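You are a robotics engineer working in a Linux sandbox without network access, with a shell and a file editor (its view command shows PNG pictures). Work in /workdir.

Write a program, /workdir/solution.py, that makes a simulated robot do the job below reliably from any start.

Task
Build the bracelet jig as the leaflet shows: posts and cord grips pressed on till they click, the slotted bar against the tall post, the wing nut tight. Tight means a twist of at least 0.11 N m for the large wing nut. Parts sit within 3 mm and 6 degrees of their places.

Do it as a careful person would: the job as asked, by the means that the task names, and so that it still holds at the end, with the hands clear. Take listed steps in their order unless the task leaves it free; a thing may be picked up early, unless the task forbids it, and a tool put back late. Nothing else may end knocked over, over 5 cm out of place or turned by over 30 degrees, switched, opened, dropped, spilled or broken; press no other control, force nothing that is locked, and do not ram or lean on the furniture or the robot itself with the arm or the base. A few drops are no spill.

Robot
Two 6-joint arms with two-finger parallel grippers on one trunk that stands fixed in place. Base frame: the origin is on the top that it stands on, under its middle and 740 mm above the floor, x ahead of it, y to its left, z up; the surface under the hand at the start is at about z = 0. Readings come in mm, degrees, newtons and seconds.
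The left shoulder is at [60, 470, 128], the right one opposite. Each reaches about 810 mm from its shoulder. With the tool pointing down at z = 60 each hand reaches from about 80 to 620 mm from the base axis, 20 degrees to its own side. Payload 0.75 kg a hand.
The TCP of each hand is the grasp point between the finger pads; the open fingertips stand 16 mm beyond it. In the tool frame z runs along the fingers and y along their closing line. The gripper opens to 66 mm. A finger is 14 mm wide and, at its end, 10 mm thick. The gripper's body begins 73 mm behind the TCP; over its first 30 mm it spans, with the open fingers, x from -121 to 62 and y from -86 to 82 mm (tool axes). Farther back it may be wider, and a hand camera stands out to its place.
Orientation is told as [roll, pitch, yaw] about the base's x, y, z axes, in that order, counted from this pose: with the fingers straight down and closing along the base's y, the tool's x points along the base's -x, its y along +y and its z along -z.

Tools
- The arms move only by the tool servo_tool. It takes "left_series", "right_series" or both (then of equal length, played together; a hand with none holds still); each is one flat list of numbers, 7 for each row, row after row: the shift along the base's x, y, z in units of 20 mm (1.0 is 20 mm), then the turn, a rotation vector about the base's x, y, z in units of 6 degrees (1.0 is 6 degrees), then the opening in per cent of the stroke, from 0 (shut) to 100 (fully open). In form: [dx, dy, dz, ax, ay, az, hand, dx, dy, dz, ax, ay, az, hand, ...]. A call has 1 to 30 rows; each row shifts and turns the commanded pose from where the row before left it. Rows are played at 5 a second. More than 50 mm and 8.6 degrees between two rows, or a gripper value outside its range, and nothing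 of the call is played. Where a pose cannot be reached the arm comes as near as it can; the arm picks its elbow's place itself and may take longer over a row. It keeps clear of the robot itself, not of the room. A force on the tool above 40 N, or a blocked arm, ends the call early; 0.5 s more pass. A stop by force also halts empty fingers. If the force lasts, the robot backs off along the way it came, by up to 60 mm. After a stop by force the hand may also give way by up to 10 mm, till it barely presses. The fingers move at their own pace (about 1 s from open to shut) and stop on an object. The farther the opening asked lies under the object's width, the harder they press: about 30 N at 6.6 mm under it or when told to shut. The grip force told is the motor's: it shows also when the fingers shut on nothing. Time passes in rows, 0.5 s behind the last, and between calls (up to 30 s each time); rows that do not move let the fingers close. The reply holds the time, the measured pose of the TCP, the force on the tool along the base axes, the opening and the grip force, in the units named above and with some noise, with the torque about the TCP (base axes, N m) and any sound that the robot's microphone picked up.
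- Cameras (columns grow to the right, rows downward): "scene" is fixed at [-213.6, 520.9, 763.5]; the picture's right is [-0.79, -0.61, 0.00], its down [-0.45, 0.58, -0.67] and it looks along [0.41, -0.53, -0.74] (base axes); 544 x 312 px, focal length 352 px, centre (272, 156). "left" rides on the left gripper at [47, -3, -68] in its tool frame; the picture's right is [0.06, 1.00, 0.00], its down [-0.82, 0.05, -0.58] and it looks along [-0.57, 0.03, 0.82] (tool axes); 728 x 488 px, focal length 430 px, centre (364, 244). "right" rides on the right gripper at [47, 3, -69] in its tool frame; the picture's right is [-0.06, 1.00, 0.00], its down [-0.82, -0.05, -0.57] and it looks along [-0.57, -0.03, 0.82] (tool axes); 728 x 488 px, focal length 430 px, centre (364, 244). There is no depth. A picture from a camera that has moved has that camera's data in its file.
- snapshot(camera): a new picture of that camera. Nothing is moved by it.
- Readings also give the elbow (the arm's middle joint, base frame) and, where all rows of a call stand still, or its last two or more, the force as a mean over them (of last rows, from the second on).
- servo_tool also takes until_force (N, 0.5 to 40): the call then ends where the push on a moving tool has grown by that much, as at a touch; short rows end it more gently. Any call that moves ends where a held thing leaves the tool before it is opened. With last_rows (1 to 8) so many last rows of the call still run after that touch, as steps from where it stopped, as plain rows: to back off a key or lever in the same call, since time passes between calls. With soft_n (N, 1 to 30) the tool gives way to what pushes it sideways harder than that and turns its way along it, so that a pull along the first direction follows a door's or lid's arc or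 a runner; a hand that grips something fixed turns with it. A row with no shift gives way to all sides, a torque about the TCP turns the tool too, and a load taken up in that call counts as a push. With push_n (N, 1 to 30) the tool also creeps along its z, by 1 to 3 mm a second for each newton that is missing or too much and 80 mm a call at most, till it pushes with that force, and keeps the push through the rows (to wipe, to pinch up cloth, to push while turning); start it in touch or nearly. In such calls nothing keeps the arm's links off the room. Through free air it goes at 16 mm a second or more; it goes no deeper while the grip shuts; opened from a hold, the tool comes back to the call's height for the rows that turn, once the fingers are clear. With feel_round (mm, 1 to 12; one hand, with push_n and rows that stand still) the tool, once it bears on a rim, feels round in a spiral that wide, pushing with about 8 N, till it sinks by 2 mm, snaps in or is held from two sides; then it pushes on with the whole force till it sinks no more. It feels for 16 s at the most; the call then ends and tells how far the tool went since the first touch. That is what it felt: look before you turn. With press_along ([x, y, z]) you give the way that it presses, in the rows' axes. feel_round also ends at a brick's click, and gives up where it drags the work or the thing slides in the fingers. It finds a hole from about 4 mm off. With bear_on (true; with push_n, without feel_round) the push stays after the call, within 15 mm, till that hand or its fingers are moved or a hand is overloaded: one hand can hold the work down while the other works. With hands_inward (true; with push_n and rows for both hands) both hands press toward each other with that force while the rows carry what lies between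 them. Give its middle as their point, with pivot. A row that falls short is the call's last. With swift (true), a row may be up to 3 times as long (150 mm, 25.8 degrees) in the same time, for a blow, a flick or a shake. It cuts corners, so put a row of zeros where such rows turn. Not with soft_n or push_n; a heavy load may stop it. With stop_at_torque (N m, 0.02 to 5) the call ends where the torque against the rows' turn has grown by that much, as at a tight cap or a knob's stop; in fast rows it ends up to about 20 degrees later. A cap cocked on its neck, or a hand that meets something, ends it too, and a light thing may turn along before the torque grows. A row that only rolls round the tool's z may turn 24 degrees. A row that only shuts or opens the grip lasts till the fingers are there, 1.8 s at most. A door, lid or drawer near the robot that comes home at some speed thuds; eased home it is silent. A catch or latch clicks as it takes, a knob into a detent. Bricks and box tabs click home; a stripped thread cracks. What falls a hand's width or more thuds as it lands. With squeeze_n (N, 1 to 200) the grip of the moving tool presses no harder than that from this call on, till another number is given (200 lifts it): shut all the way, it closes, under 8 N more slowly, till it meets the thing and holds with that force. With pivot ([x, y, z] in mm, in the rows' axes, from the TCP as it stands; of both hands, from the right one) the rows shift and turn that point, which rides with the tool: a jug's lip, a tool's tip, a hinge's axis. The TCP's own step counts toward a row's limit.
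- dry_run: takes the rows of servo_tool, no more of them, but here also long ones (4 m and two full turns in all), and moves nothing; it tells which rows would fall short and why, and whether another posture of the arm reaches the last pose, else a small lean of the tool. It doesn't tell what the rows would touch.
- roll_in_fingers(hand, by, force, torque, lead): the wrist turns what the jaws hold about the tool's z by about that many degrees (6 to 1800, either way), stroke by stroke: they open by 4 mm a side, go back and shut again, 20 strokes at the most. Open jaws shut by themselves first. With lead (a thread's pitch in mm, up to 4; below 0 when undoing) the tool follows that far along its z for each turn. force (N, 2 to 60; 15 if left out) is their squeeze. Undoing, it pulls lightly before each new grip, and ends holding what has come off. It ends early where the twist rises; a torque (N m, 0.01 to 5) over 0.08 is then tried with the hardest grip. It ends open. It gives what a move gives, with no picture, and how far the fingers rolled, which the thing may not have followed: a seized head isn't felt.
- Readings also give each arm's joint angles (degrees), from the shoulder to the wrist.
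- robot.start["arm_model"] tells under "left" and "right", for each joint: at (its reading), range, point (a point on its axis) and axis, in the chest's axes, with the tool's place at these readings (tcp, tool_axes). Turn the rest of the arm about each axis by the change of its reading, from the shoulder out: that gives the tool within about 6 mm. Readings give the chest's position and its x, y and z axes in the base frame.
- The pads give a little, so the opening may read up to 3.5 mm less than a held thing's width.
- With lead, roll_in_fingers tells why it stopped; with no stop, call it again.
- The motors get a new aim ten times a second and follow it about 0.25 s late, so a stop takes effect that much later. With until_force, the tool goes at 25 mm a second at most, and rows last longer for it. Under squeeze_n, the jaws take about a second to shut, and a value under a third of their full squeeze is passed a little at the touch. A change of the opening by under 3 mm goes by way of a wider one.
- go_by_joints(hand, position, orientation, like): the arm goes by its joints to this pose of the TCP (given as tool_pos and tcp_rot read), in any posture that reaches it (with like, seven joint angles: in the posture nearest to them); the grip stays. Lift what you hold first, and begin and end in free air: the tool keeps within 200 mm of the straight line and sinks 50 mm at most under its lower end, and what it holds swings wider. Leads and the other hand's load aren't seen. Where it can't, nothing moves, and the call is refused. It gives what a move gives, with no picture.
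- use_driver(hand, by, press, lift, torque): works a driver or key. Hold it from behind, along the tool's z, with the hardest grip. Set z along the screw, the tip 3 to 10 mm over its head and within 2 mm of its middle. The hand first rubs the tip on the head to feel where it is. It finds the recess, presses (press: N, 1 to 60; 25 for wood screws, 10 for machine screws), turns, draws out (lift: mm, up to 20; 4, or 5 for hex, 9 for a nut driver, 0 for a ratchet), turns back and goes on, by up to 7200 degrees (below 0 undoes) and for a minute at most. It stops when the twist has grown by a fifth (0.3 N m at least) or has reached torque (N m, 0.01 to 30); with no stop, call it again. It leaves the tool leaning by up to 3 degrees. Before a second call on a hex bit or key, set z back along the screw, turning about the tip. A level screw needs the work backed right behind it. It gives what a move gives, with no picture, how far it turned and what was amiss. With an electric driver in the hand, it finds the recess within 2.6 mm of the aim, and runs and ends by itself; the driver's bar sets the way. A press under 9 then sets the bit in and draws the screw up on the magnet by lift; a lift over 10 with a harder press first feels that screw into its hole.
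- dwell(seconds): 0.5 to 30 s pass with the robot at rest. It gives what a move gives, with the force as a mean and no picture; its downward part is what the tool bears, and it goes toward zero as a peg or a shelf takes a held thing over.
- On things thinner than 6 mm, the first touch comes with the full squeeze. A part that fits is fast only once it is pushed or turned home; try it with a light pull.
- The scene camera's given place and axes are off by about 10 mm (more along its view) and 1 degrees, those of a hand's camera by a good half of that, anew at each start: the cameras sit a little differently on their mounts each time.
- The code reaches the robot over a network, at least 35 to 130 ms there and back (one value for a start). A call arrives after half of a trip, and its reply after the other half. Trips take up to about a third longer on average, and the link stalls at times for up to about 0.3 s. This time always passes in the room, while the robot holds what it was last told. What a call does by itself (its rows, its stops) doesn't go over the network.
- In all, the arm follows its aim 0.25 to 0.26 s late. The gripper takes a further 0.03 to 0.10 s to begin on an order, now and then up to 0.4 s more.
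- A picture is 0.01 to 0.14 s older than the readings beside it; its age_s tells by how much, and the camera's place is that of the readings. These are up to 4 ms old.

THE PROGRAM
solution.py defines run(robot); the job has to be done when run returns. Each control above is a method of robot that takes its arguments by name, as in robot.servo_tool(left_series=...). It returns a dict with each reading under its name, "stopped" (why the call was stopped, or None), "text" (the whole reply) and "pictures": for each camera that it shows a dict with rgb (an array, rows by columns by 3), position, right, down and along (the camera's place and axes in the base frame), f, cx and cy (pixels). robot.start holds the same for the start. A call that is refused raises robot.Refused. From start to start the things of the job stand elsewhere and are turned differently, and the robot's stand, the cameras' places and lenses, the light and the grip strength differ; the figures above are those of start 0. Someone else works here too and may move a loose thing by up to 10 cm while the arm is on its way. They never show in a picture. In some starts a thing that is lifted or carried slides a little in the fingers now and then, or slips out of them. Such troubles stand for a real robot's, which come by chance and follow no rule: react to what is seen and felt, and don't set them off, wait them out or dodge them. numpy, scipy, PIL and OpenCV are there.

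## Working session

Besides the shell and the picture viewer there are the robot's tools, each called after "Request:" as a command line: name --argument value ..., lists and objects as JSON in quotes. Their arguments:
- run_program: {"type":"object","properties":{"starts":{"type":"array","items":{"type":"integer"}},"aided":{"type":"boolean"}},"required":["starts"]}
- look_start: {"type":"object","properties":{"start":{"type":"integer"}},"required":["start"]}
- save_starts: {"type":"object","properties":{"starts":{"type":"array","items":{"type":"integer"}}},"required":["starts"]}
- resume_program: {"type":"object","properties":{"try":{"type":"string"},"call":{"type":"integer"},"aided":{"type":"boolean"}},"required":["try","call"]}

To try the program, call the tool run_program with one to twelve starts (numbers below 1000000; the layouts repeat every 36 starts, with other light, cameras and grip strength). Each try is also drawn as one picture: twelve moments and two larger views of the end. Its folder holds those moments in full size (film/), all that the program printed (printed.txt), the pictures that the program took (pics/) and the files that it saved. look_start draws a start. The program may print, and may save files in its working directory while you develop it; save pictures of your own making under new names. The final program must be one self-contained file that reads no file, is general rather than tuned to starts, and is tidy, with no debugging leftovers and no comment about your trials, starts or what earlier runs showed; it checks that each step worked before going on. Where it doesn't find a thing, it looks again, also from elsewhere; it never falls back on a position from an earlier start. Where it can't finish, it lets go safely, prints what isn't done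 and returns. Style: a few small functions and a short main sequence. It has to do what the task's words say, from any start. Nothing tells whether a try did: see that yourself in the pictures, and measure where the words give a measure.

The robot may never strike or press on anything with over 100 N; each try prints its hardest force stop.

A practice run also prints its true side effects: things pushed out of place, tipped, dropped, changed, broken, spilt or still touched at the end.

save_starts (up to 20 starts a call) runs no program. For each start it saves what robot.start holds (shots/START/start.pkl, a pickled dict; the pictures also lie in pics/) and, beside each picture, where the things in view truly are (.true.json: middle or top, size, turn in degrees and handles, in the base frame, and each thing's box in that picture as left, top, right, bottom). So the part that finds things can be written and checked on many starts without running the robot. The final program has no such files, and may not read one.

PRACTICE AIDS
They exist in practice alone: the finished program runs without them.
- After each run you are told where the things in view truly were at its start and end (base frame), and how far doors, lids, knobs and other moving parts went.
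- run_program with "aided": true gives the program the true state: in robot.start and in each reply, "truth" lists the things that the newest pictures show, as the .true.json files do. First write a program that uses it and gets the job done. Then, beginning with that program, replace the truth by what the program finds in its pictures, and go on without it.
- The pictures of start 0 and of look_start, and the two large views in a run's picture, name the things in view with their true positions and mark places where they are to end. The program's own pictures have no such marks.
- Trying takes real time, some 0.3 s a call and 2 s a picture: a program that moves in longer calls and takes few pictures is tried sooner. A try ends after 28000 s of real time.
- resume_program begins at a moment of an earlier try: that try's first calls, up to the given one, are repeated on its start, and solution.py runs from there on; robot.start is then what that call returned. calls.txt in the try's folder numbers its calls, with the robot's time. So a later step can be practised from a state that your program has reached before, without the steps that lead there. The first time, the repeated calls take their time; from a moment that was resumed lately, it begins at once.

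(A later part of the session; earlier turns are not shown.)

```bash
cd /workdir/dev; cat src/a_shapes.py src/b_parts.py src/c_view.py
```

```text
"""Builds the bracelet jig.

The hand cameras find the parts by fitting models of them to the pictures, which also shows how far the arms' readings
are off. Each part is then fetched, lined up over its seat, fitted and looked at. After a mishap the hands are freed,
the table is looked over again and the job is taken up where it stands.
"""
import collections
import functools
import itertools
import re

import cv2
import numpy as np
from scipy.linalg import block_diag
from scipy.ndimage import minimum_filter1d
from scipy.optimize import differential_evolution
from scipy.spatial import ConvexHull
from scipy.spatial.transform import Rotation

TABLE, WOOD, BEECH, RED, GREEN, RED_BAND, GREEN_BAND, DARK, STEEL, FINGER, HOLE = range(11)


# Poses

def pose(at=(0, 0, 0), turn=(0, 0, 0)):
    """4x4 pose from a place and a rotation vector in degrees."""
    m = np.eye(4)
    m[:3, :3] = cv2.Rodrigues(np.radians(turn, dtype=float))[0]
    m[:3, 3] = at
    return m


def flat(x, y, z=0, yaw=0):
    return pose((x, y, z), (0, 0, yaw))


def inv(m):
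    return np.linalg.inv(m)


def apply(m, points):
    return np.asarray(points, float) @ m[:3, :3].T + m[:3, 3]


def turn_of(m):
    return Rotation.from_matrix(m[:3, :3]).as_rotvec(degrees=True)


def yaw_of(m):
    return np.degrees(np.arctan2(m[1, 0] - m[0, 1], m[0, 0] + m[1, 1]))


def tilt_of(m):
    return np.degrees(np.arccos(np.clip(m[..., 2, 2], -1, 1)))


def spun(m, yaw):
    """The pose turned about the upright through its own origin."""
    return flat(*m[:3, 3], yaw) @ pose(-m[:3, 3]) @ m


def lifted(m, height):
    return pose((0, 0, height)) @ m


def outward(m, way):
    """The pose moved away from the robot's middle."""
    return pose(way * unit(m[:3, 3] * [1, 1, 0])) @ m


def drawn_back(tool, way):
    return tool @ pose((0, 0, -way))


def nudge(m, x):
    return m @ pose(x[:3], x[3:])


def gap(a, b):
    """Shift (mm) and turn (degrees) from pose a to pose b, in a's axes."""
    d = inv(a) @ b
    return np.r_[d[:3, 3], turn_of(d)]


def line(start, goal, pace=25, turn=6):
    step = gap(start, goal)
    count = int(max(np.linalg.norm(step[:3]) / pace, np.linalg.norm(step[3:]) / turn)) + 1
    return [nudge(start, step * (k + 1) / count) for k in range(count)]


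def through(knots, *limits):
    """Poses along straight lines from one knot to the next."""
    return [m for pair in zip(knots, knots[1:]) for m in line(*pair, *limits)]


def carried(m):
    """Maps a small nudge in the frame m to the same motion told in m's parent frame."""
    r = m[:3, :3]
    return np.block([[r, np.radians(np.cross(m[:3, 3], r.T).T)], [0 * r, r]])


def spread(*sigmas):
    return np.diag(np.square(np.array(sigmas, float)))


def unit(v):
    return v / (np.linalg.norm(v, axis=-1, keepdims=True) + 1e-12)


# Models of the parts

def box(xs, ys, zs):
    return np.array(list(itertools.product(xs, ys, zs)), float)


def rod(x, y, *rings):
    """A round solid about an upright axis, from (radius, height) rings."""
    a = np.radians(np.arange(0, 360, 18))
    return np.vstack([np.c_[x + r * np.cos(a), y + r * np.sin(a), z + 0 * a] for r, z in rings])


def planes_of(points):
    return np.unique(ConvexHull(points).equations.round(5), axis=0)


class Shape:
    """A union of convex solids, each (material, corner points), with points sampled along its edges."""

    def __init__(self, *solids, step=2.0, hulls=None):
        self.solids = solids
        corners = np.vstack([points for _, points in solids])
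        self.hulls = hulls or [planes_of(box(*np.c_[corners.min(0), corners.max(0)]))]
        self.planes, rows = [], []
        for material, points in solids:
            hull = ConvexHull(points)
            self.planes.append(planes_of(points))
            for i, k in np.argwhere(hull.neighbors > np.arange(len(hull.neighbors))[:, None]):
                n1, n2 = hull.equations[[i, hull.neighbors[i, k]], :3]
                a, b = points[np.delete(hull.simplices[i], k)]
                if n1 @ n2 < 0.9995:
                    count = max(1, round(np.linalg.norm(b - a) / step))
                    rows += [[*(a + (b - a) * (j + 0.5) / count), *(b - a) / count, *n1, *n2, material]
                             for j in range(count)]
        rows = np.array(rows)
        p, n1, n2 = rows[:, :3], rows[:, 6:9], rows[:, 9:12]
        side1, side2, both = (self.holds(p + 0.05 * n) for n in (n1 - n2, n2 - n1, n1 + n2))
        rows = rows[~(side1 & side2) & (both | ~(side1 | side2))]
        self.point, self.along, self.n1, self.n2 = np.split(rows[:, :12], 4, axis=1)
        self.material = rows[:, 12].astype(int)

    def holds(self, points):
        return np.any([(points @ q[:, :3].T + q[:, 3]).max(1) < 0 for q in self.planes], axis=0)


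def cast(bodies, rays):
    """Depth, material and normal of what each ray from the camera meets first; bodies are (shape, pose in camera)."""
    depth, material, normal = np.full(len(rays), np.inf), np.full(len(rays), TABLE), np.zeros((len(rays), 3))
    for shape, m in bodies:
        origin, local = inv(m)[:3, 3], rays @ m[:3, :3]
        for (kind, _), q in zip(shape.solids, shape.planes):
            slope = local @ q[:, :3].T + 1e-12
            t = -(q[:, :3] @ origin + q[:, 3]) / slope
            entry = np.where(slope < 0, t, -np.inf)
            near = entry.max(1)
            hit = (near < np.where(slope > 0, t, np.inf).min(1)) & (near > 0) & (near < depth)
            depth[hit], material[hit] = near[hit], kind
            normal[hit] = q[entry[hit].argmax(1), :3] @ m[:3, :3].T
    return depth, material, normal


def dowels(x, y, z):
    return [(BEECH, rod(x, side * y, (4.1, z - 1), (4.1, z + 10), (2.6, z + 12))) for side in (-1, 1)]


def pin(x, top):
    return STEEL, rod(x, 0, (2.85, 29), (2.85, top - 1), (2.05, top))


def post(height, band, pitch):
    block = np.vstack([box((-9, 9), (-21, 21), (0, height - 2.1)), box((-7.7, 7.7), (-19.7, 19.7), [height])])
    holes = [(STEEL, rod(0, side * pitch, (4.2, -0.1), (4.2, 1))) for side in (-1, 1)]
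    return Shape((WOOD, block), (band, box((-9.15, 9.15), (-21.15, 21.15), (height - 29.1, height - 19.1))), *holes)


def cord_grip(colour):
    profile = (0.7, 14.4), (24.5, 14.4), (24.5, 17.5), (14.5, 23.3), (10.5, 24.3), (4, 24.3)
    hump = np.array([(x, y, z) for x in (-12.2, 12.2) for y, z in profile])
    return Shape((colour, box((-12.2, 12.2), (-24.5, 24.5), (0, 14.4))), (colour, hump), (colour, hump * [1, -1, 1]))


def wing_nut():
    profile = (4, 1.5), (7.4, 1.5), (16.4, 10.7), (16.2, 13.8), (14, 16), (11.5, 16.3), (4, 8.8)
    wing = np.array([(x, y, z) for y in (-1.3, 1.3) for x, z in profile])
    return Shape((STEEL, rod(0, 0, (6.8, 0), (5.3, 9.5))), (STEEL, wing), (STEEL, wing * [-1, 1, 1]),
                 (STEEL, rod(0, 0, (3.25, 9), (3.25, 9.55))), step=1.0)


@functools.cache
def fingers(opening):
    finger = np.vstack([box((-1.2, 8.8), (0, 1.4), [16]), box((-28.4, 22), (7.5, 34), [-56])]) + [0, opening / 2, 0]
    return Shape((FINGER, finger), (FINGER, finger * [1, -1, 1]), step=3.0)


SHAPES = {
    "base": Shape((WOOD, box((-104, 104), (-20.9, 20.9), (19.2, 29.8))),
                  *[(WOOD, box((end * 86, end * 104), (-20.9, 20.9), (0, 19.2))) for end in (-1, 1)],
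                  *dowels(-95, 12.45, 29.8), pin(4, 40), pin(42, 53.7)),
    "tall post": post(58, RED_BAND, 12.45),
    "bar": Shape(*[(WOOD, box((-95, 95), (side * 3.45, side * 20.9), (0.5, 10.8))) for side in (-1, 1)],
                 *[(WOOD, box(end, (-3.45, 3.45), (0.5, 10.8))) for end in ((-95, -79.6), (36.7, 95))],
                 *dowels(86, 9, 10.8)),
    "washer": Shape((DARK, rod(0, 0, (11, 0), (11, 3))), (HOLE, rod(0, 0, (3.4, 2), (3.4, 3.05)))),
    "wing nut": wing_nut(),
    "short post": post(47, GREEN_BAND, 9),
    "red grip": cord_grip(RED),
    "green grip": cord_grip(GREEN),
    "rest": Shape((BEECH, box((-50, 50), (-22, 22), (0, 7)))),
    "leaflet": Shape((WOOD, np.vstack([box((-210, 210), (-96, 96), [0]), box((-210, 210), (38, 44), [265])])), step=10),
    "robot": Shape((DARK, rod(0, 0, (44, 0), (44, 40))), (DARK, rod(0, 0, (34, 40), (34, 110))),
                   (DARK, np.vstack([rod(0, 0, (26, 110)), rod(-150, 0, (30, 570))])),
                   *[(DARK, rod(60, y, (r, 0), (r, top))) for y in (-470, 470) for r, top in ((108, 18), (76, 150))],
                   step=20),
}
for each in ("base", "bar", "rest", "leaflet", "robot"):
    SHAPES[each].hulls = list(SHAPES[each].planes)
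SHAPES["leaflet"].hulls = [SHAPES["leaflet"].planes[0] - [0, 0, 0, 8]]
SHAPES["rest"].hulls += [planes_of(box((end * 21, end * 33), (-20, 20), (0, 15.7))) for end in (-1, 1)]


def resting(name, turn, spin=0):
    """The pose in which a part, spun about its own axis and then turned, rests with its middle over the origin."""
    m = pose(turn=turn) @ flat(0, 0, 0, spin)
    points = apply(m, SHAPES[name].point)
    return pose(-np.r_[points.mean(0)[:2], points[:, 2].min()]) @ m


def tipped(name, turn):
    """The pose of a part that is tipped up over one of its lower edges."""
    m, points = pose(turn=turn), SHAPES[name].point
    heights = apply(m, points)[:, 2]
    edge = points[heights < heights.min() + 0.1].mean(0)
    return pose(edge * [1, 1, 0]) @ m @ pose(-edge)


LIES = {name: [np.eye(4)] + [resting(name, turn) for turn in ((0, 90, 0), (90, 0, 0), (180, 0, 0))]
        for name in ("tall post", "short post", "red grip", "green grip")}
LIES |= {"base": [np.eye(4), resting("base", (90, 0, 0)), resting("base", (-90, 0, 0))],
         "bar": [np.eye(4), resting("bar", (0, 183.8, 0))],
         "rest": [np.eye(4)], "washer": [flat(0, 0, height) for height in (15.7, 0, 7)],
         "wing nut": [np.eye(4)] + [resting("wing nut", (101, 0, 0), spin) for spin in (-11, 11)]}


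# Seeing

def ramp(x, lo, hi):
    return np.clip((x - lo) / (hi - lo), 0, 1)


def bluest(picture):
    """The table's colour: it is the bluest thing in sight."""
    pixels = picture["rgb"][::4, ::4].reshape(-1, 3).astype(float)
    pixels = pixels[pixels.min(1) > 60]
    blue = pixels[:, 2] / pixels[:, 0]
    return np.median(pixels[blue >= np.quantile(blue, 0.9) * 0.96], axis=0)


def told_pose(picture):
    m = pose(picture["position"])
    m[:3, :3] = Rotation.from_matrix(np.c_[picture["right"], picture["down"], picture["along"]]).as_matrix()
    return m


class View:
    """One picture of a hand's camera, with how well each pixel's colour fits each material."""

    def __init__(self, arm, joints, picture):
        self.arm, self.joints, self.held, self.fingers = arm, joints, arm.held, fingers(round(arm.width))
        self.rgb, self.table_colour = picture["rgb"].astype(np.float32), arm.table_colour
        self.f, self.centre = picture["f"], np.array([picture["cx"], picture["cy"]]) - 0.5
        r, g, b = cv2.split(np.log((cv2.GaussianBlur(self.rgb, (0, 0), 0.6) + 6) / (self.table_colour + 6)))
        warm, pink, light = r - b, r - g, (r + g + b) / 3
        grey = ramp(light, -0.3, -0.55) * ramp(warm, 0.03, 0.12) * ramp(warm, 0.42, 0.3)
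        dark = np.maximum(grey, ramp(light, -0.65, -1.0) * ramp(warm, 0.55, 0.4)) * ramp(np.abs(pink), 0.45, 0.3)
        red, green = ramp(pink - 0.5 * (g - b), 0.4, 0.65), ramp(g - np.maximum(r, b), 0.15, 0.35)
        glaring = ramp(self.rgb[..., 0], 238, 250) * ramp(self.rgb[..., 2], 253, 246) * ramp(g - b, 0.05, 0.12)
        wood = np.maximum(ramp(warm, 0.18, 0.34), glaring) * (1 - dark) * (1 - red) * (1 - green)
        table = np.clip(1 - wood - dark - red - green, 0, 1)
        bands = ramp(pink, 0.27, 0.45), ramp(pink, 0.13, 0.03) * ramp(g - b, 0.08, 0.16)
        self.paper, self.black = warm > 0.11, (light < -1) & (np.abs(warm) < 0.45) & (np.abs(pink) < 0.3)
        fits = [table, wood, wood, red, green, *bands, dark, 1 - red - green, dark, 1 - dark]
        self.fits = np.dstack(fits).astype(np.float16)

    def camera(self):
        return self.arm.camera(self.joints)

    def project(self, p):
        return p[..., :2] / np.maximum(p[..., 2:], 1) * self.f + self.centre

    def rays(self, uv):
        return np.c_[(uv - self.centre) / self.f, np.ones(len(uv))]

    def ground(self, uv, height):
        """Where the pixels' rays meet a level plane."""
        camera = self.camera()
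        rays = self.rays(uv) @ camera[:3, :3].T
        return camera[:2, 3] + rays[:, :2] * (camera[2, 3] - height) / np.maximum(-rays[:, 2:], 0.01)

    def inside(self, uv, margin=2):
        return ((uv > margin) & (uv < np.array(self.rgb.shape[1::-1]) - 1 - margin)).all(-1)

    def mask(self, bodies, margin):
        """1 where the bodies (shape, pose in the camera's frame) cover the picture."""
        image = np.zeros(self.rgb.shape[:2], np.float32)
        for shape, m in bodies:
            for _, corners in shape.solids:
                corners = apply(m, corners)
                if corners[:, 2].min() > 1:
                    cv2.fillConvexPoly(image, cv2.convexHull(self.project(corners).round().astype(np.int32)), 1)
        return cv2.dilate(image, np.ones((2 * margin + 1, 2 * margin + 1)))

    def inland(self):
        """How many pixels away the table's colour is."""
        return cv2.distanceTransform((self.fits[..., TABLE] < 0.5).astype(np.uint8), cv2.DIST_L2, 3)

    def colour_of(self, shape):
        """How much each pixel looks like the shape; bare steel is told by its small lights and shades."""
        materials = set(shape.material)
        if materials != {STEEL}:
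            telling = list(materials - {STEEL, BEECH, HOLE} or materials)
            return np.minimum(self.fits[..., telling].sum(2, np.float32), 1)
        grey = cv2.GaussianBlur(np.log(self.rgb.mean(2) + 30), (0, 0), 0.8)
        speckle = ramp(np.sqrt(np.abs(cv2.cornerMinEigenVal(grey, 7))), 0.012, 0.04)
        return speckle.astype(np.float32) * self.fits[..., STEEL] * (self.inland() < 12)


def sample(image, uv):
    uv = uv.astype(np.float32)
    return cv2.remap(image, uv[..., 0], uv[..., 1], cv2.INTER_LINEAR, borderMode=cv2.BORDER_REPLICATE)


def visible_edges(view, shape, m, others):
    """The shape's edge points that the camera sees: index, pixel, pixel step along the edge, material on each side."""
    p = apply(m, shape.point)
    front1, front2 = (((n @ m[:3, :3].T) * p).sum(1) < 0 for n in (shape.n1, shape.n2))
    sharp = (shape.n1 * shape.n2).sum(1) < 0.88
    uv = view.project(p)
    i = np.flatnonzero(((front1 != front2) | (front1 & sharp)) & view.inside(uv) & (p[:, 2] > 20))
    step = view.project(p[i] + shape.along[i] @ m[:3, :3].T) - uv[i]
    across = unit(step[:, ::-1] * [1, -1])
    seen = cast([(shape, m), *others], view.rays(np.vstack([uv[i], uv[i] - 1.5 * across, uv[i] + 1.5 * across])))
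    depth, material, normal = (np.split(a, 3) for a in seen)
    alike = (material[1] == material[2]) & (((normal[1] * normal[2]).sum(1) > 0.9) | (material[1] == FINGER))
    keep = (depth[0] > p[i, 2] - 0.5) & (np.minimum(depth[1], depth[2]) > p[i, 2] * 0.9) & ~alike
    return i[keep], uv[i][keep], step[keep], np.c_[material[1], material[2]][keep]


def edge_strength(view, uv, step, sides, reach):
    """For each edge point, how much the picture looks like that edge at each pixel offset across it."""
    across = unit(step[:, ::-1] * [1, -1])
    line = uv[:, None] + np.arange(-reach - 2, reach + 3)[:, None] * across[:, None]
    colour = sum(sample(view.rgb, line + k * step[:, None]) for k in (-0.4, -0.2, 0, 0.2, 0.4)) / 5
    slope = np.linalg.norm(colour[:, 3:-1] - colour[:, 1:-3], axis=2)
    slope /= np.sqrt(colour[:, 2:-2].mean(2) + 20) * 0.12 * np.sqrt(view.table_colour.mean() / 170)
    u, v = np.clip(line.round().astype(int), 0, np.array(view.rgb.shape[1::-1]) - 1).transpose(2, 0, 1)
    near, far = (view.fits[v, u, sides[:, k, None]] for k in (0, 1))
    tinted = (sides != STEEL).all(1)[:, None]
    near, far = (np.where((sides[:, k, None] == TABLE) & tinted, 1 - other, own)
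                 for k, own, other in ((0, near, far), (1, far, near)))
    return slope / (slope + 30) * (0.1 + near[:, :-4] * far[:, 4:]) * view.inside(line[:, 2:-2], 0), across


def peaks(strength):
    """Offsets (to a fraction of a pixel) and heights of the local maxima in each row."""
    a, b, c = strength[:, :-2], strength[:, 1:-1], strength[:, 2:]
    top = (b > a) & (b >= c)
    offset = np.arange(b.shape[1]) - b.shape[1] // 2 + top * 0.5 * (a - c) / np.minimum(a - 2 * b + c, -1e-9)
    return offset, b * top


def pixel_rates(view, m, points, across):
    """How far each point moves across its edge in the picture for each of the six ways to nudge the pose."""
    p = apply(m, points)
    way = view.f / p[:, 2:] * np.c_[across, -(across * p[:, :2]).sum(1) / p[:, 2]] @ m[:3, :3]
    return np.c_[way, np.radians(np.cross(points, way))]


def fit(view, shape, m, prior, doubt, others=(), reaches=(14, 7, 4)):
    """Moves the pose m (in the camera's frame) till the shape's edges lie on the picture's.

    doubt is the covariance of the prior pose. Gives the pose, the share of edge points that found an edge,
    and the information that the picture holds about the pose.
    """
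    stiff = inv(doubt)
    for reach in reaches:
        i, uv, step, sides = visible_edges(view, shape, m, others)
        if len(i) < 8:
            return m, 0.0, 0 * stiff
        strength, across = edge_strength(view, uv, step, sides, reach)
        offset, height = peaks(strength)
        length = np.minimum(np.linalg.norm(step, axis=1), 8) / 25
        for width in np.geomspace(reach / 2, max(reach / 6, 0.7), 5):
            miss = offset - ((view.project(apply(m, shape.point[i])) - uv) * across).sum(1)[:, None]
            odds = height ** 2 * np.exp(-0.5 * (miss / width) ** 2)
            found = odds.sum(1) / (odds.sum(1) + 0.01)
            pull = (odds * miss).sum(1) / (odds.sum(1) + 1e-9)
            rates = pixel_rates(view, m, shape.point[i], across)
            weighted = rates.T * (length * found / min(width, 1.5) ** 2)
            sure = weighted @ rates
            m = nudge(m, np.linalg.solve(sure + stiff, weighted @ pull - stiff @ gap(prior, m)))
    return m, float(np.average(found, weights=length)), sure
```

```bash
cd /workdir/dev; cat src/d_search.py src/e_reach.py src/f_arm.py
```

```text
def outline_contrast(view, own, hidden, shape, lie, places, width):
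    """For many places (x, y, yaw) at once: how much more the part's colour shows inside its outline than outside."""
    size = np.linalg.norm(shape.along, axis=1)
    i = np.searchsorted(np.cumsum(size), np.linspace(0.002, 0.998, 130) * size.sum())
    point, n1, n2 = apply(lie, shape.point[i]), shape.n1[i] @ lie[:3, :3].T, shape.n2[i] @ lie[:3, :3].T
    m = np.tile(np.eye(4), (len(places), 1, 1))
    c, s = np.cos(np.radians(places[:, 2])), np.sin(np.radians(places[:, 2]))
    m[:, 0, 0], m[:, 0, 1], m[:, 1, 0], m[:, 1, 1], m[:, :2, 3] = c, -s, s, c, places[:, :2]
    m = inv(view.camera()) @ m
    eyes = -np.einsum("hji,hj->hi", m[:, :3, :3], m[:, :3, 3])
    outline = (eyes @ n1.T > (point * n1).sum(1)) != (eyes @ n2.T > (point * n2).sum(1))
    m, shown, value = m[:, :3].astype(np.float32), outline.astype(np.float32), 0
    for sign in (1, -1):
        probe = np.c_[point - sign * width * unit(n1 + n2), np.ones(len(i))].astype(np.float32)
        uv = view.project((m @ probe.T).transpose(0, 2, 1))
        shown *= view.inside(uv) * (1 - sample(hidden, uv))
        value = value + sign * sample(own, uv)
    return (value * shown).sum(1) / (0.7 * shown.sum(1) + 0.3 * outline.sum(1))


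def search(maps, shape, lie, places, keep):
    """The best few (score, pose) for a part that rests in a given way, starting from seed places (x, y, yaw).

    maps holds, for each view to be used: the view, where it shows the part's colour, and where it is hidden.
    """
    rng = np.random.default_rng(0)
    extent = np.ptp(shape.point, axis=0).max()
    width = min(7, extent / 8)
    for count in (40, 20, 10, keep):
        score = sum(outline_contrast(*each, shape, lie, places, width) for each in maps)
        best = []
        for _ in range(count):
            best.append((score.max(), *places[score.argmax()]))
            d = places - best[-1][1:]
            apart = np.hypot(np.hypot(d[:, 0], d[:, 1]), np.radians((d[:, 2] + 90) % 180 - 90) * extent / 2)
            score[apart < (1.5 * width if count > keep else extent / 4)] = -1
        places = np.array(best)[:, 1:]
        jitter = rng.normal(size=(400 // count, count, 3)) * width * [0.8, 0.8, 100 / extent]
        places, width = np.vstack([places, *(places + jitter)]), max(width * 0.7, 2)
    return [(score, flat(x, y, 0, yaw) @ lie) for score, x, y, yaw in best]


def seed_places(view, own, hidden, height, extent):
    """Places (x, y, yaw) under the pixels that have a part's colour and lie near the table's colour."""
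    v, u = np.nonzero(((own > 0.5) & (hidden < 0.5) & (view.inland() < 45))[::2, ::2])
    ground = view.ground(2.0 * np.c_[u, v], height)
    ground = ground[np.abs(ground).max(1) < 520]
    ground = ground[np.unique(ground // min(10, extent / 7) @ [1, 1000], return_index=True)[1]]
    ground = ground[::len(ground) // 900 + 1]
    yaws = np.arange(0, 180, 15 if extent > 80 else 30)
    return np.c_[np.repeat(ground, len(yaws), 0), np.tile(yaws, len(ground))]


def lone_specks(view, own, hidden, height):
    """The two (score, place) where a small speckled patch best stands alone on the table."""
    own, clutter = own * (1 - hidden), np.maximum(own, 1 - view.fits[..., TABLE]) * (1 - hidden)
    lone, found = cv2.GaussianBlur(own, (0, 0), 9) - 2 * cv2.blur(clutter, (91, 91)), []
    for _ in range(2):
        _, score, _, pixel = cv2.minMaxLoc(lone)
        found.append((score, flat(*view.ground(np.array([pixel]), height)[0])))
        cv2.circle(lone, pixel, 40, -1, -1)
    return found


def agreement(view, shape, m, others):
    """How well the picture's colours match the part's (the worst of its materials), and how much of it shows."""
    uv = np.clip(view.project(apply(m, shape.point)), -100, 2 * view.centre + 100)
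    grid = np.stack(np.meshgrid(*np.linspace(uv.min(0), uv.max(0), 30).T), -1).reshape(-1, 2)
    depth, material, _ = cast([(shape, m)], view.rays(grid))
    grid, depth, material = (a[np.isfinite(depth)] for a in (grid, depth, material))
    shown = view.inside(grid) & (cast(others, view.rays(grid))[0] > depth)
    if len(grid):
        shown &= (material == DARK) | (sample(view.black.astype(np.float32), grid[None])[0] < 0.5)
    u, v = grid[shown].round().astype(int).T
    match = view.fits[v, u, material[shown]]
    scores = [match[material[shown] == k].mean() for k in set(material[shown]) if (material[shown] == k).sum() > 12]
    return min(scores, default=0), shown.sum() / max(len(shown), 1)


# The arms

DOWN = np.diag([-1.0, 1, -1, 1])
SIDES = {"left": 1, "right": -1}
LINKS = [(0, 0, 0), (0, 0, 0), (60, 0, 300), (300, 0, 0), (0, 0, 0), (0, 0, 0)]
AXES = np.eye(3)[[2, 1, 1, 0, 1, 0]]
WRIST = pose((199.7, 0, 0), (0, -90, 0)) @ DOWN
STIFFNESS = np.array([2.0, 3.6, 5.7, 1.2, 2.0, 1.2])
SAG = np.array([0, 1.3, 1.7, 5, 5, 0])
PINCH = (3, 0, 10)
LOW, HIGH = np.array([(-170, -98, -56, -100, 20, -167), (170, 64, 82, 100, 120, 167)])
BODY = np.array([*[(0, y, -100, 32) for y in (-56, -20, 20, 56)],
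                 (44, 0, -82, 20), (-55, 0, -115, 28), (-92, 0, -108, 36), (0, 0, -150, 42), (0, 0, -205, 42)])


def shoulder(side):
    return np.array([60, 470 * SIDES[side], 128.0])


def chain(side, joints):
    """The frames of the six joints and of the tool."""
    frames = [pose(shoulder(side))]
    for link, axis, angle in zip(LINKS, AXES, joints):
        frames.append(frames[-1] @ pose(link, axis * angle))
    return frames[1:] + [frames[-1] @ WRIST]


def joints_for(side, tools):
    """Joint angles, elbow up, for one tool pose or many; the arm is stretched where it cannot reach."""
    wrist = tools @ inv(WRIST)
    x, y, z = np.moveaxis(wrist[..., :3, 3] - shoulder(side), -1, 0)
    upper, fore, crook = np.hypot(60, 300), 300, np.arctan2(60, 300)
    span = np.minimum(np.sqrt(x * x + y * y + z * z), upper + fore - 0.01)
    swing = np.arctan2(y, x)
    lift = np.arctan2(np.hypot(x, y), z) - np.arccos((upper ** 2 + span ** 2 - fore ** 2) / (2 * upper * span)) - crook
    bend = np.pi / 2 - np.arccos((upper ** 2 + fore ** 2 - span ** 2) / (2 * upper * fore)) + crook
    w = Rotation.from_euler("ZY", np.stack([swing, lift + bend], -1)).inv().as_matrix() @ wrist[..., :3, :3]
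    return np.degrees(np.stack([swing, lift, bend, np.arctan2(w[..., 1, 0], -w[..., 2, 0]),
                                np.arccos(np.clip(w[..., 0, 0], -1, 1)), np.arctan2(w[..., 0, 1], w[..., 0, 2])], -1))


def strain(side, tools, offsets=0):
    """How awkward tool poses are for an arm: 0 when easy, infinite beyond its reach."""
    joints = joints_for(side, tools) - offsets
    room = np.minimum(joints - LOW, HIGH - joints)
    cost = (np.maximum(1 - room / [10, 10, 30, 10, 15, 15], 0) ** 2) @ [1, 1, 3, 1, 1, 1]
    return np.where(room.min(-1) < 0, np.inf, cost)


def levers(side, joints, point=pose(PINCH)):
    """How a point of the tool moves (mm) for a degree of each joint."""
    *frames, tool = chain(side, joints)
    return np.radians([np.cross(f[:3, :3] @ axis, (tool @ point - f)[:3, 3]) for f, axis in zip(frames, AXES)])


def dead_band(side, joints):
    """How far each joint's aim can go either way before friction lets it follow (somewhat less, to be safe)."""
    reach = np.hypot(*(chain(side, joints)[-1][:3, 3] - shoulder(side))[:2])
    return np.array([0.07, 0.0015 * reach, 0.27, 0.07, 0.17, 0.1])


def finger_spheres(opening):
    """Spheres (x, y, z, radius) in the tool's frame that cover the fingers."""
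    finger = np.array([(3.8, 3, 10, 6), (-2, 3, 10, 6), (2.5, 6, -3, 10), (1, 10, -22, 16), (-2, 18, -46, 22)])
    finger[:, 1] += opening / 2
    return np.vstack([finger, finger * [1, -1, 1, 1]])


def hand_spheres(opening):
    return np.vstack([finger_spheres(opening), BODY])


class Trouble(Exception):
    """A step did not go as planned."""


class Arm:
    """One arm. Its poses are true ones, in the base frame: the readings corrected by joint offsets and a skew."""

    def __init__(self, robot, side):
        self.robot, self.side = robot, side
        self.held = self.held_width = self.grip = self.origin = self.table_colour = None
        self.opening, self.clicks = 66, 0
        self.offsets, self.skew, self.slack, self.push, self.moves = np.zeros(6), np.eye(4), np.zeros(6), 0, 0
        self.note(robot.start)
        self.aim = self.aim_for(self.joints)
        self.hand_eye = inv(told_pose(robot.start["pictures"][side])) @ chain(side, self.joints)[-1]

    def note(self, reply):
        self.reply, self.width = reply, reply[self.side + "_grip_width"]
        reading = pose(reply[self.side + "_tool_pos"])
        reading[:3, :3] = Rotation.from_euler("xyz", reply[self.side + "_tcp_rot"], degrees=True).as_matrix()
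        self.joints = joints_for(self.side, reading @ DOWN)

    def tool(self, joints=None):
        return chain(self.side, (self.joints if joints is None else joints) + self.offsets)[-1] @ self.skew

    def camera(self, joints=None):
        return self.tool(joints) @ inv(self.hand_eye)

    def joints_at(self, tool):
        return joints_for(self.side, tool @ inv(self.skew)) - self.offsets

    def aim_for(self, joints):
        """Where the soft joints must be aimed to stand there against friction, their weight and the push."""
        give = np.degrees(levers(self.side, joints)[:, 2]) * (SAG - self.push / STIFFNESS) / 1000
        return joints + give + self.slack

    def send(self, aims, **options):
        """Aims the joints at one set of angles after the other and lets them come to rest. False if stopped short."""
        knots = [chain(self.side, aim)[-1] for aim in [self.aim, *aims, *[aims[-1]] * 4]]
        path = knots[:1] + through(knots, 48, 8.4)
        rows = [[*(b - a)[:3, 3] / 20, *turn_of(b @ inv(a)) / 6, self.opening / 0.66] for a, b in zip(path, path[1:])]
        for first in range(0, len(rows), 30):
            series = np.ravel(rows[first:first + 30]).tolist()
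            self.note(self.robot.servo_tool(**{self.side + "_series": series}, **options))
            self.clicks += len(re.findall("heard.*(?:snap|click)", self.reply["text"]))
            if why := self.reply["stopped"] or "short by" in self.reply["text"] and "out of reach":
                self.push, self.slack, self.moves = 0, np.zeros(6), 0
                self.aim = self.aim_for(self.joints)
                miss = gap(chain(self.side, self.aim)[-1], path[-1])
                if "torque grew" in why or why == "out of reach" and np.abs(miss).max() < 5:
                    return False
                raise Trouble(f"the {self.side} arm was stopped: {why}")
        self.aim = aims[-1]
        return True

    def play(self, tools):
        """Moves through these poses, one a row. A stop leaves the aim in doubt, so each move after it refines that."""
        joints, aims = self.joints, []
        self.moves += 1
        self.aim = self.aim - np.clip(self.aim - self.aim_for(joints), -1.5, 1.5) / min(self.moves + 1, 15)
        error = np.clip(self.aim - self.aim_for(joints), -0.8, 0.8)
        for tool, self.push in zip(tools, np.linspace(self.push, 0, len(tools) + 1)[1:]):
            before, joints = joints, self.joints_at(tool)
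            band = dead_band(self.side, joints)
            self.slack = np.clip(self.slack + 5 * (joints - before), -band, band)
            aims.append(self.aim_for(joints) + error)
        self.send(aims)

    def slide(self, goal, pace=20):
        """Moves in a straight line, at most pace mm a row."""
        self.play(line(self.tool(), goal, pace))

    def bear(self, push):
        """Pushes down on what is under the hand; with no push, the joints are left to stand by their friction."""
        self.push, self.slack = push, np.eye(6)[1] * dead_band(self.side, self.joints) * np.sign(push)
        self.send(np.linspace(self.aim, self.aim_for(self.joints), 4)[1:])

    def dip(self, depth):
        """Lowers the hand by the shoulder alone, so that the play of the other joints cannot lead it astray."""
        turn = np.eye(6)[1] * depth / -levers(self.side, self.joints)[1, 2]
        self.slack[1] = np.sign(depth) * dead_band(self.side, self.joints)[1]
        aim = np.where(turn, self.aim_for(self.joints + turn), self.aim)
        self.send(np.linspace(self.aim, aim, 6)[1:])

    def land(self):
        """Lowers the hand till it bears lightly on something."""
        for _ in range(9):
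            height = self.tool()[2, 3]
            self.dip(4)
            if height - self.tool()[2, 3] < 1.2:
                break
        self.bear(0)

    def roll(self, angle, **options):
        """Turns the last joint alone."""
        return self.send(self.aim + np.linspace(0, np.eye(6)[5] * angle, int(abs(angle) / 8) + 2)[1:], **options)

    def settle(self, goal, point=pose(PINCH), sideways=0.7, height=2.5):
        """Brings a point of the tool near its goal: after wide misses from above, after small ones by two joints."""
        drops, step = [], gap(self.tool(), goal)
        if np.hypot(*step[:2]) > 12 or abs(step[5]) > 15:
            up, over = (lifted(m, max(goal[2, 3] + 45 - m[2, 3], 0)) for m in (self.tool(), goal))
            self.play(line(self.tool(), up) + line(up, over))
        for _ in range(8):
            miss = ((goal - self.tool()) @ point)[:3, 3]
            drops.append(-miss[2])
            if len(drops) > 2 and min(drops[-3:]) > max(height, drops[-3] - 0.5):
                return self.bear(0)
            if abs(miss[2]) > height or np.hypot(*miss[:2]) > 4 or np.abs(gap(self.tool(), goal)[3:]).max() > 1.3:
                self.slide(goal)
            elif np.hypot(*miss[:2]) > sideways:
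                joints = self.joints.copy()
                joints[[0, 4]] += np.linalg.solve(levers(self.side, joints, point)[[0, 4], :2].T, miss[:2])
                self.play([self.tool(joints)])
            else:
                return

    def set_fingers(self, opening):
        self.opening = min(opening, 66)
        self.send([self.aim])

    def twist(self):
        return self.reply[self.side + "_torque"][2]

    def snapshot(self):
        return self.joints, self.robot.snapshot(camera=self.side)["pictures"][self.side]

    def find_fingers(self, view):
        """Learns how the camera sits on the gripper from where the fingers show in its picture."""
        doubt = spread(8, 8, 8, 0.6, 0.6, 0.6)
        m, support, _ = fit(view, view.fingers, self.hand_eye, self.hand_eye, doubt, reaches=(60, 40, 25, 14, 7, 4))
        trace("fingers", self.side, support, gap(self.hand_eye, m))  #dev
        if support > 0.85:
            self.hand_eye = m
        return support > 0.85
```

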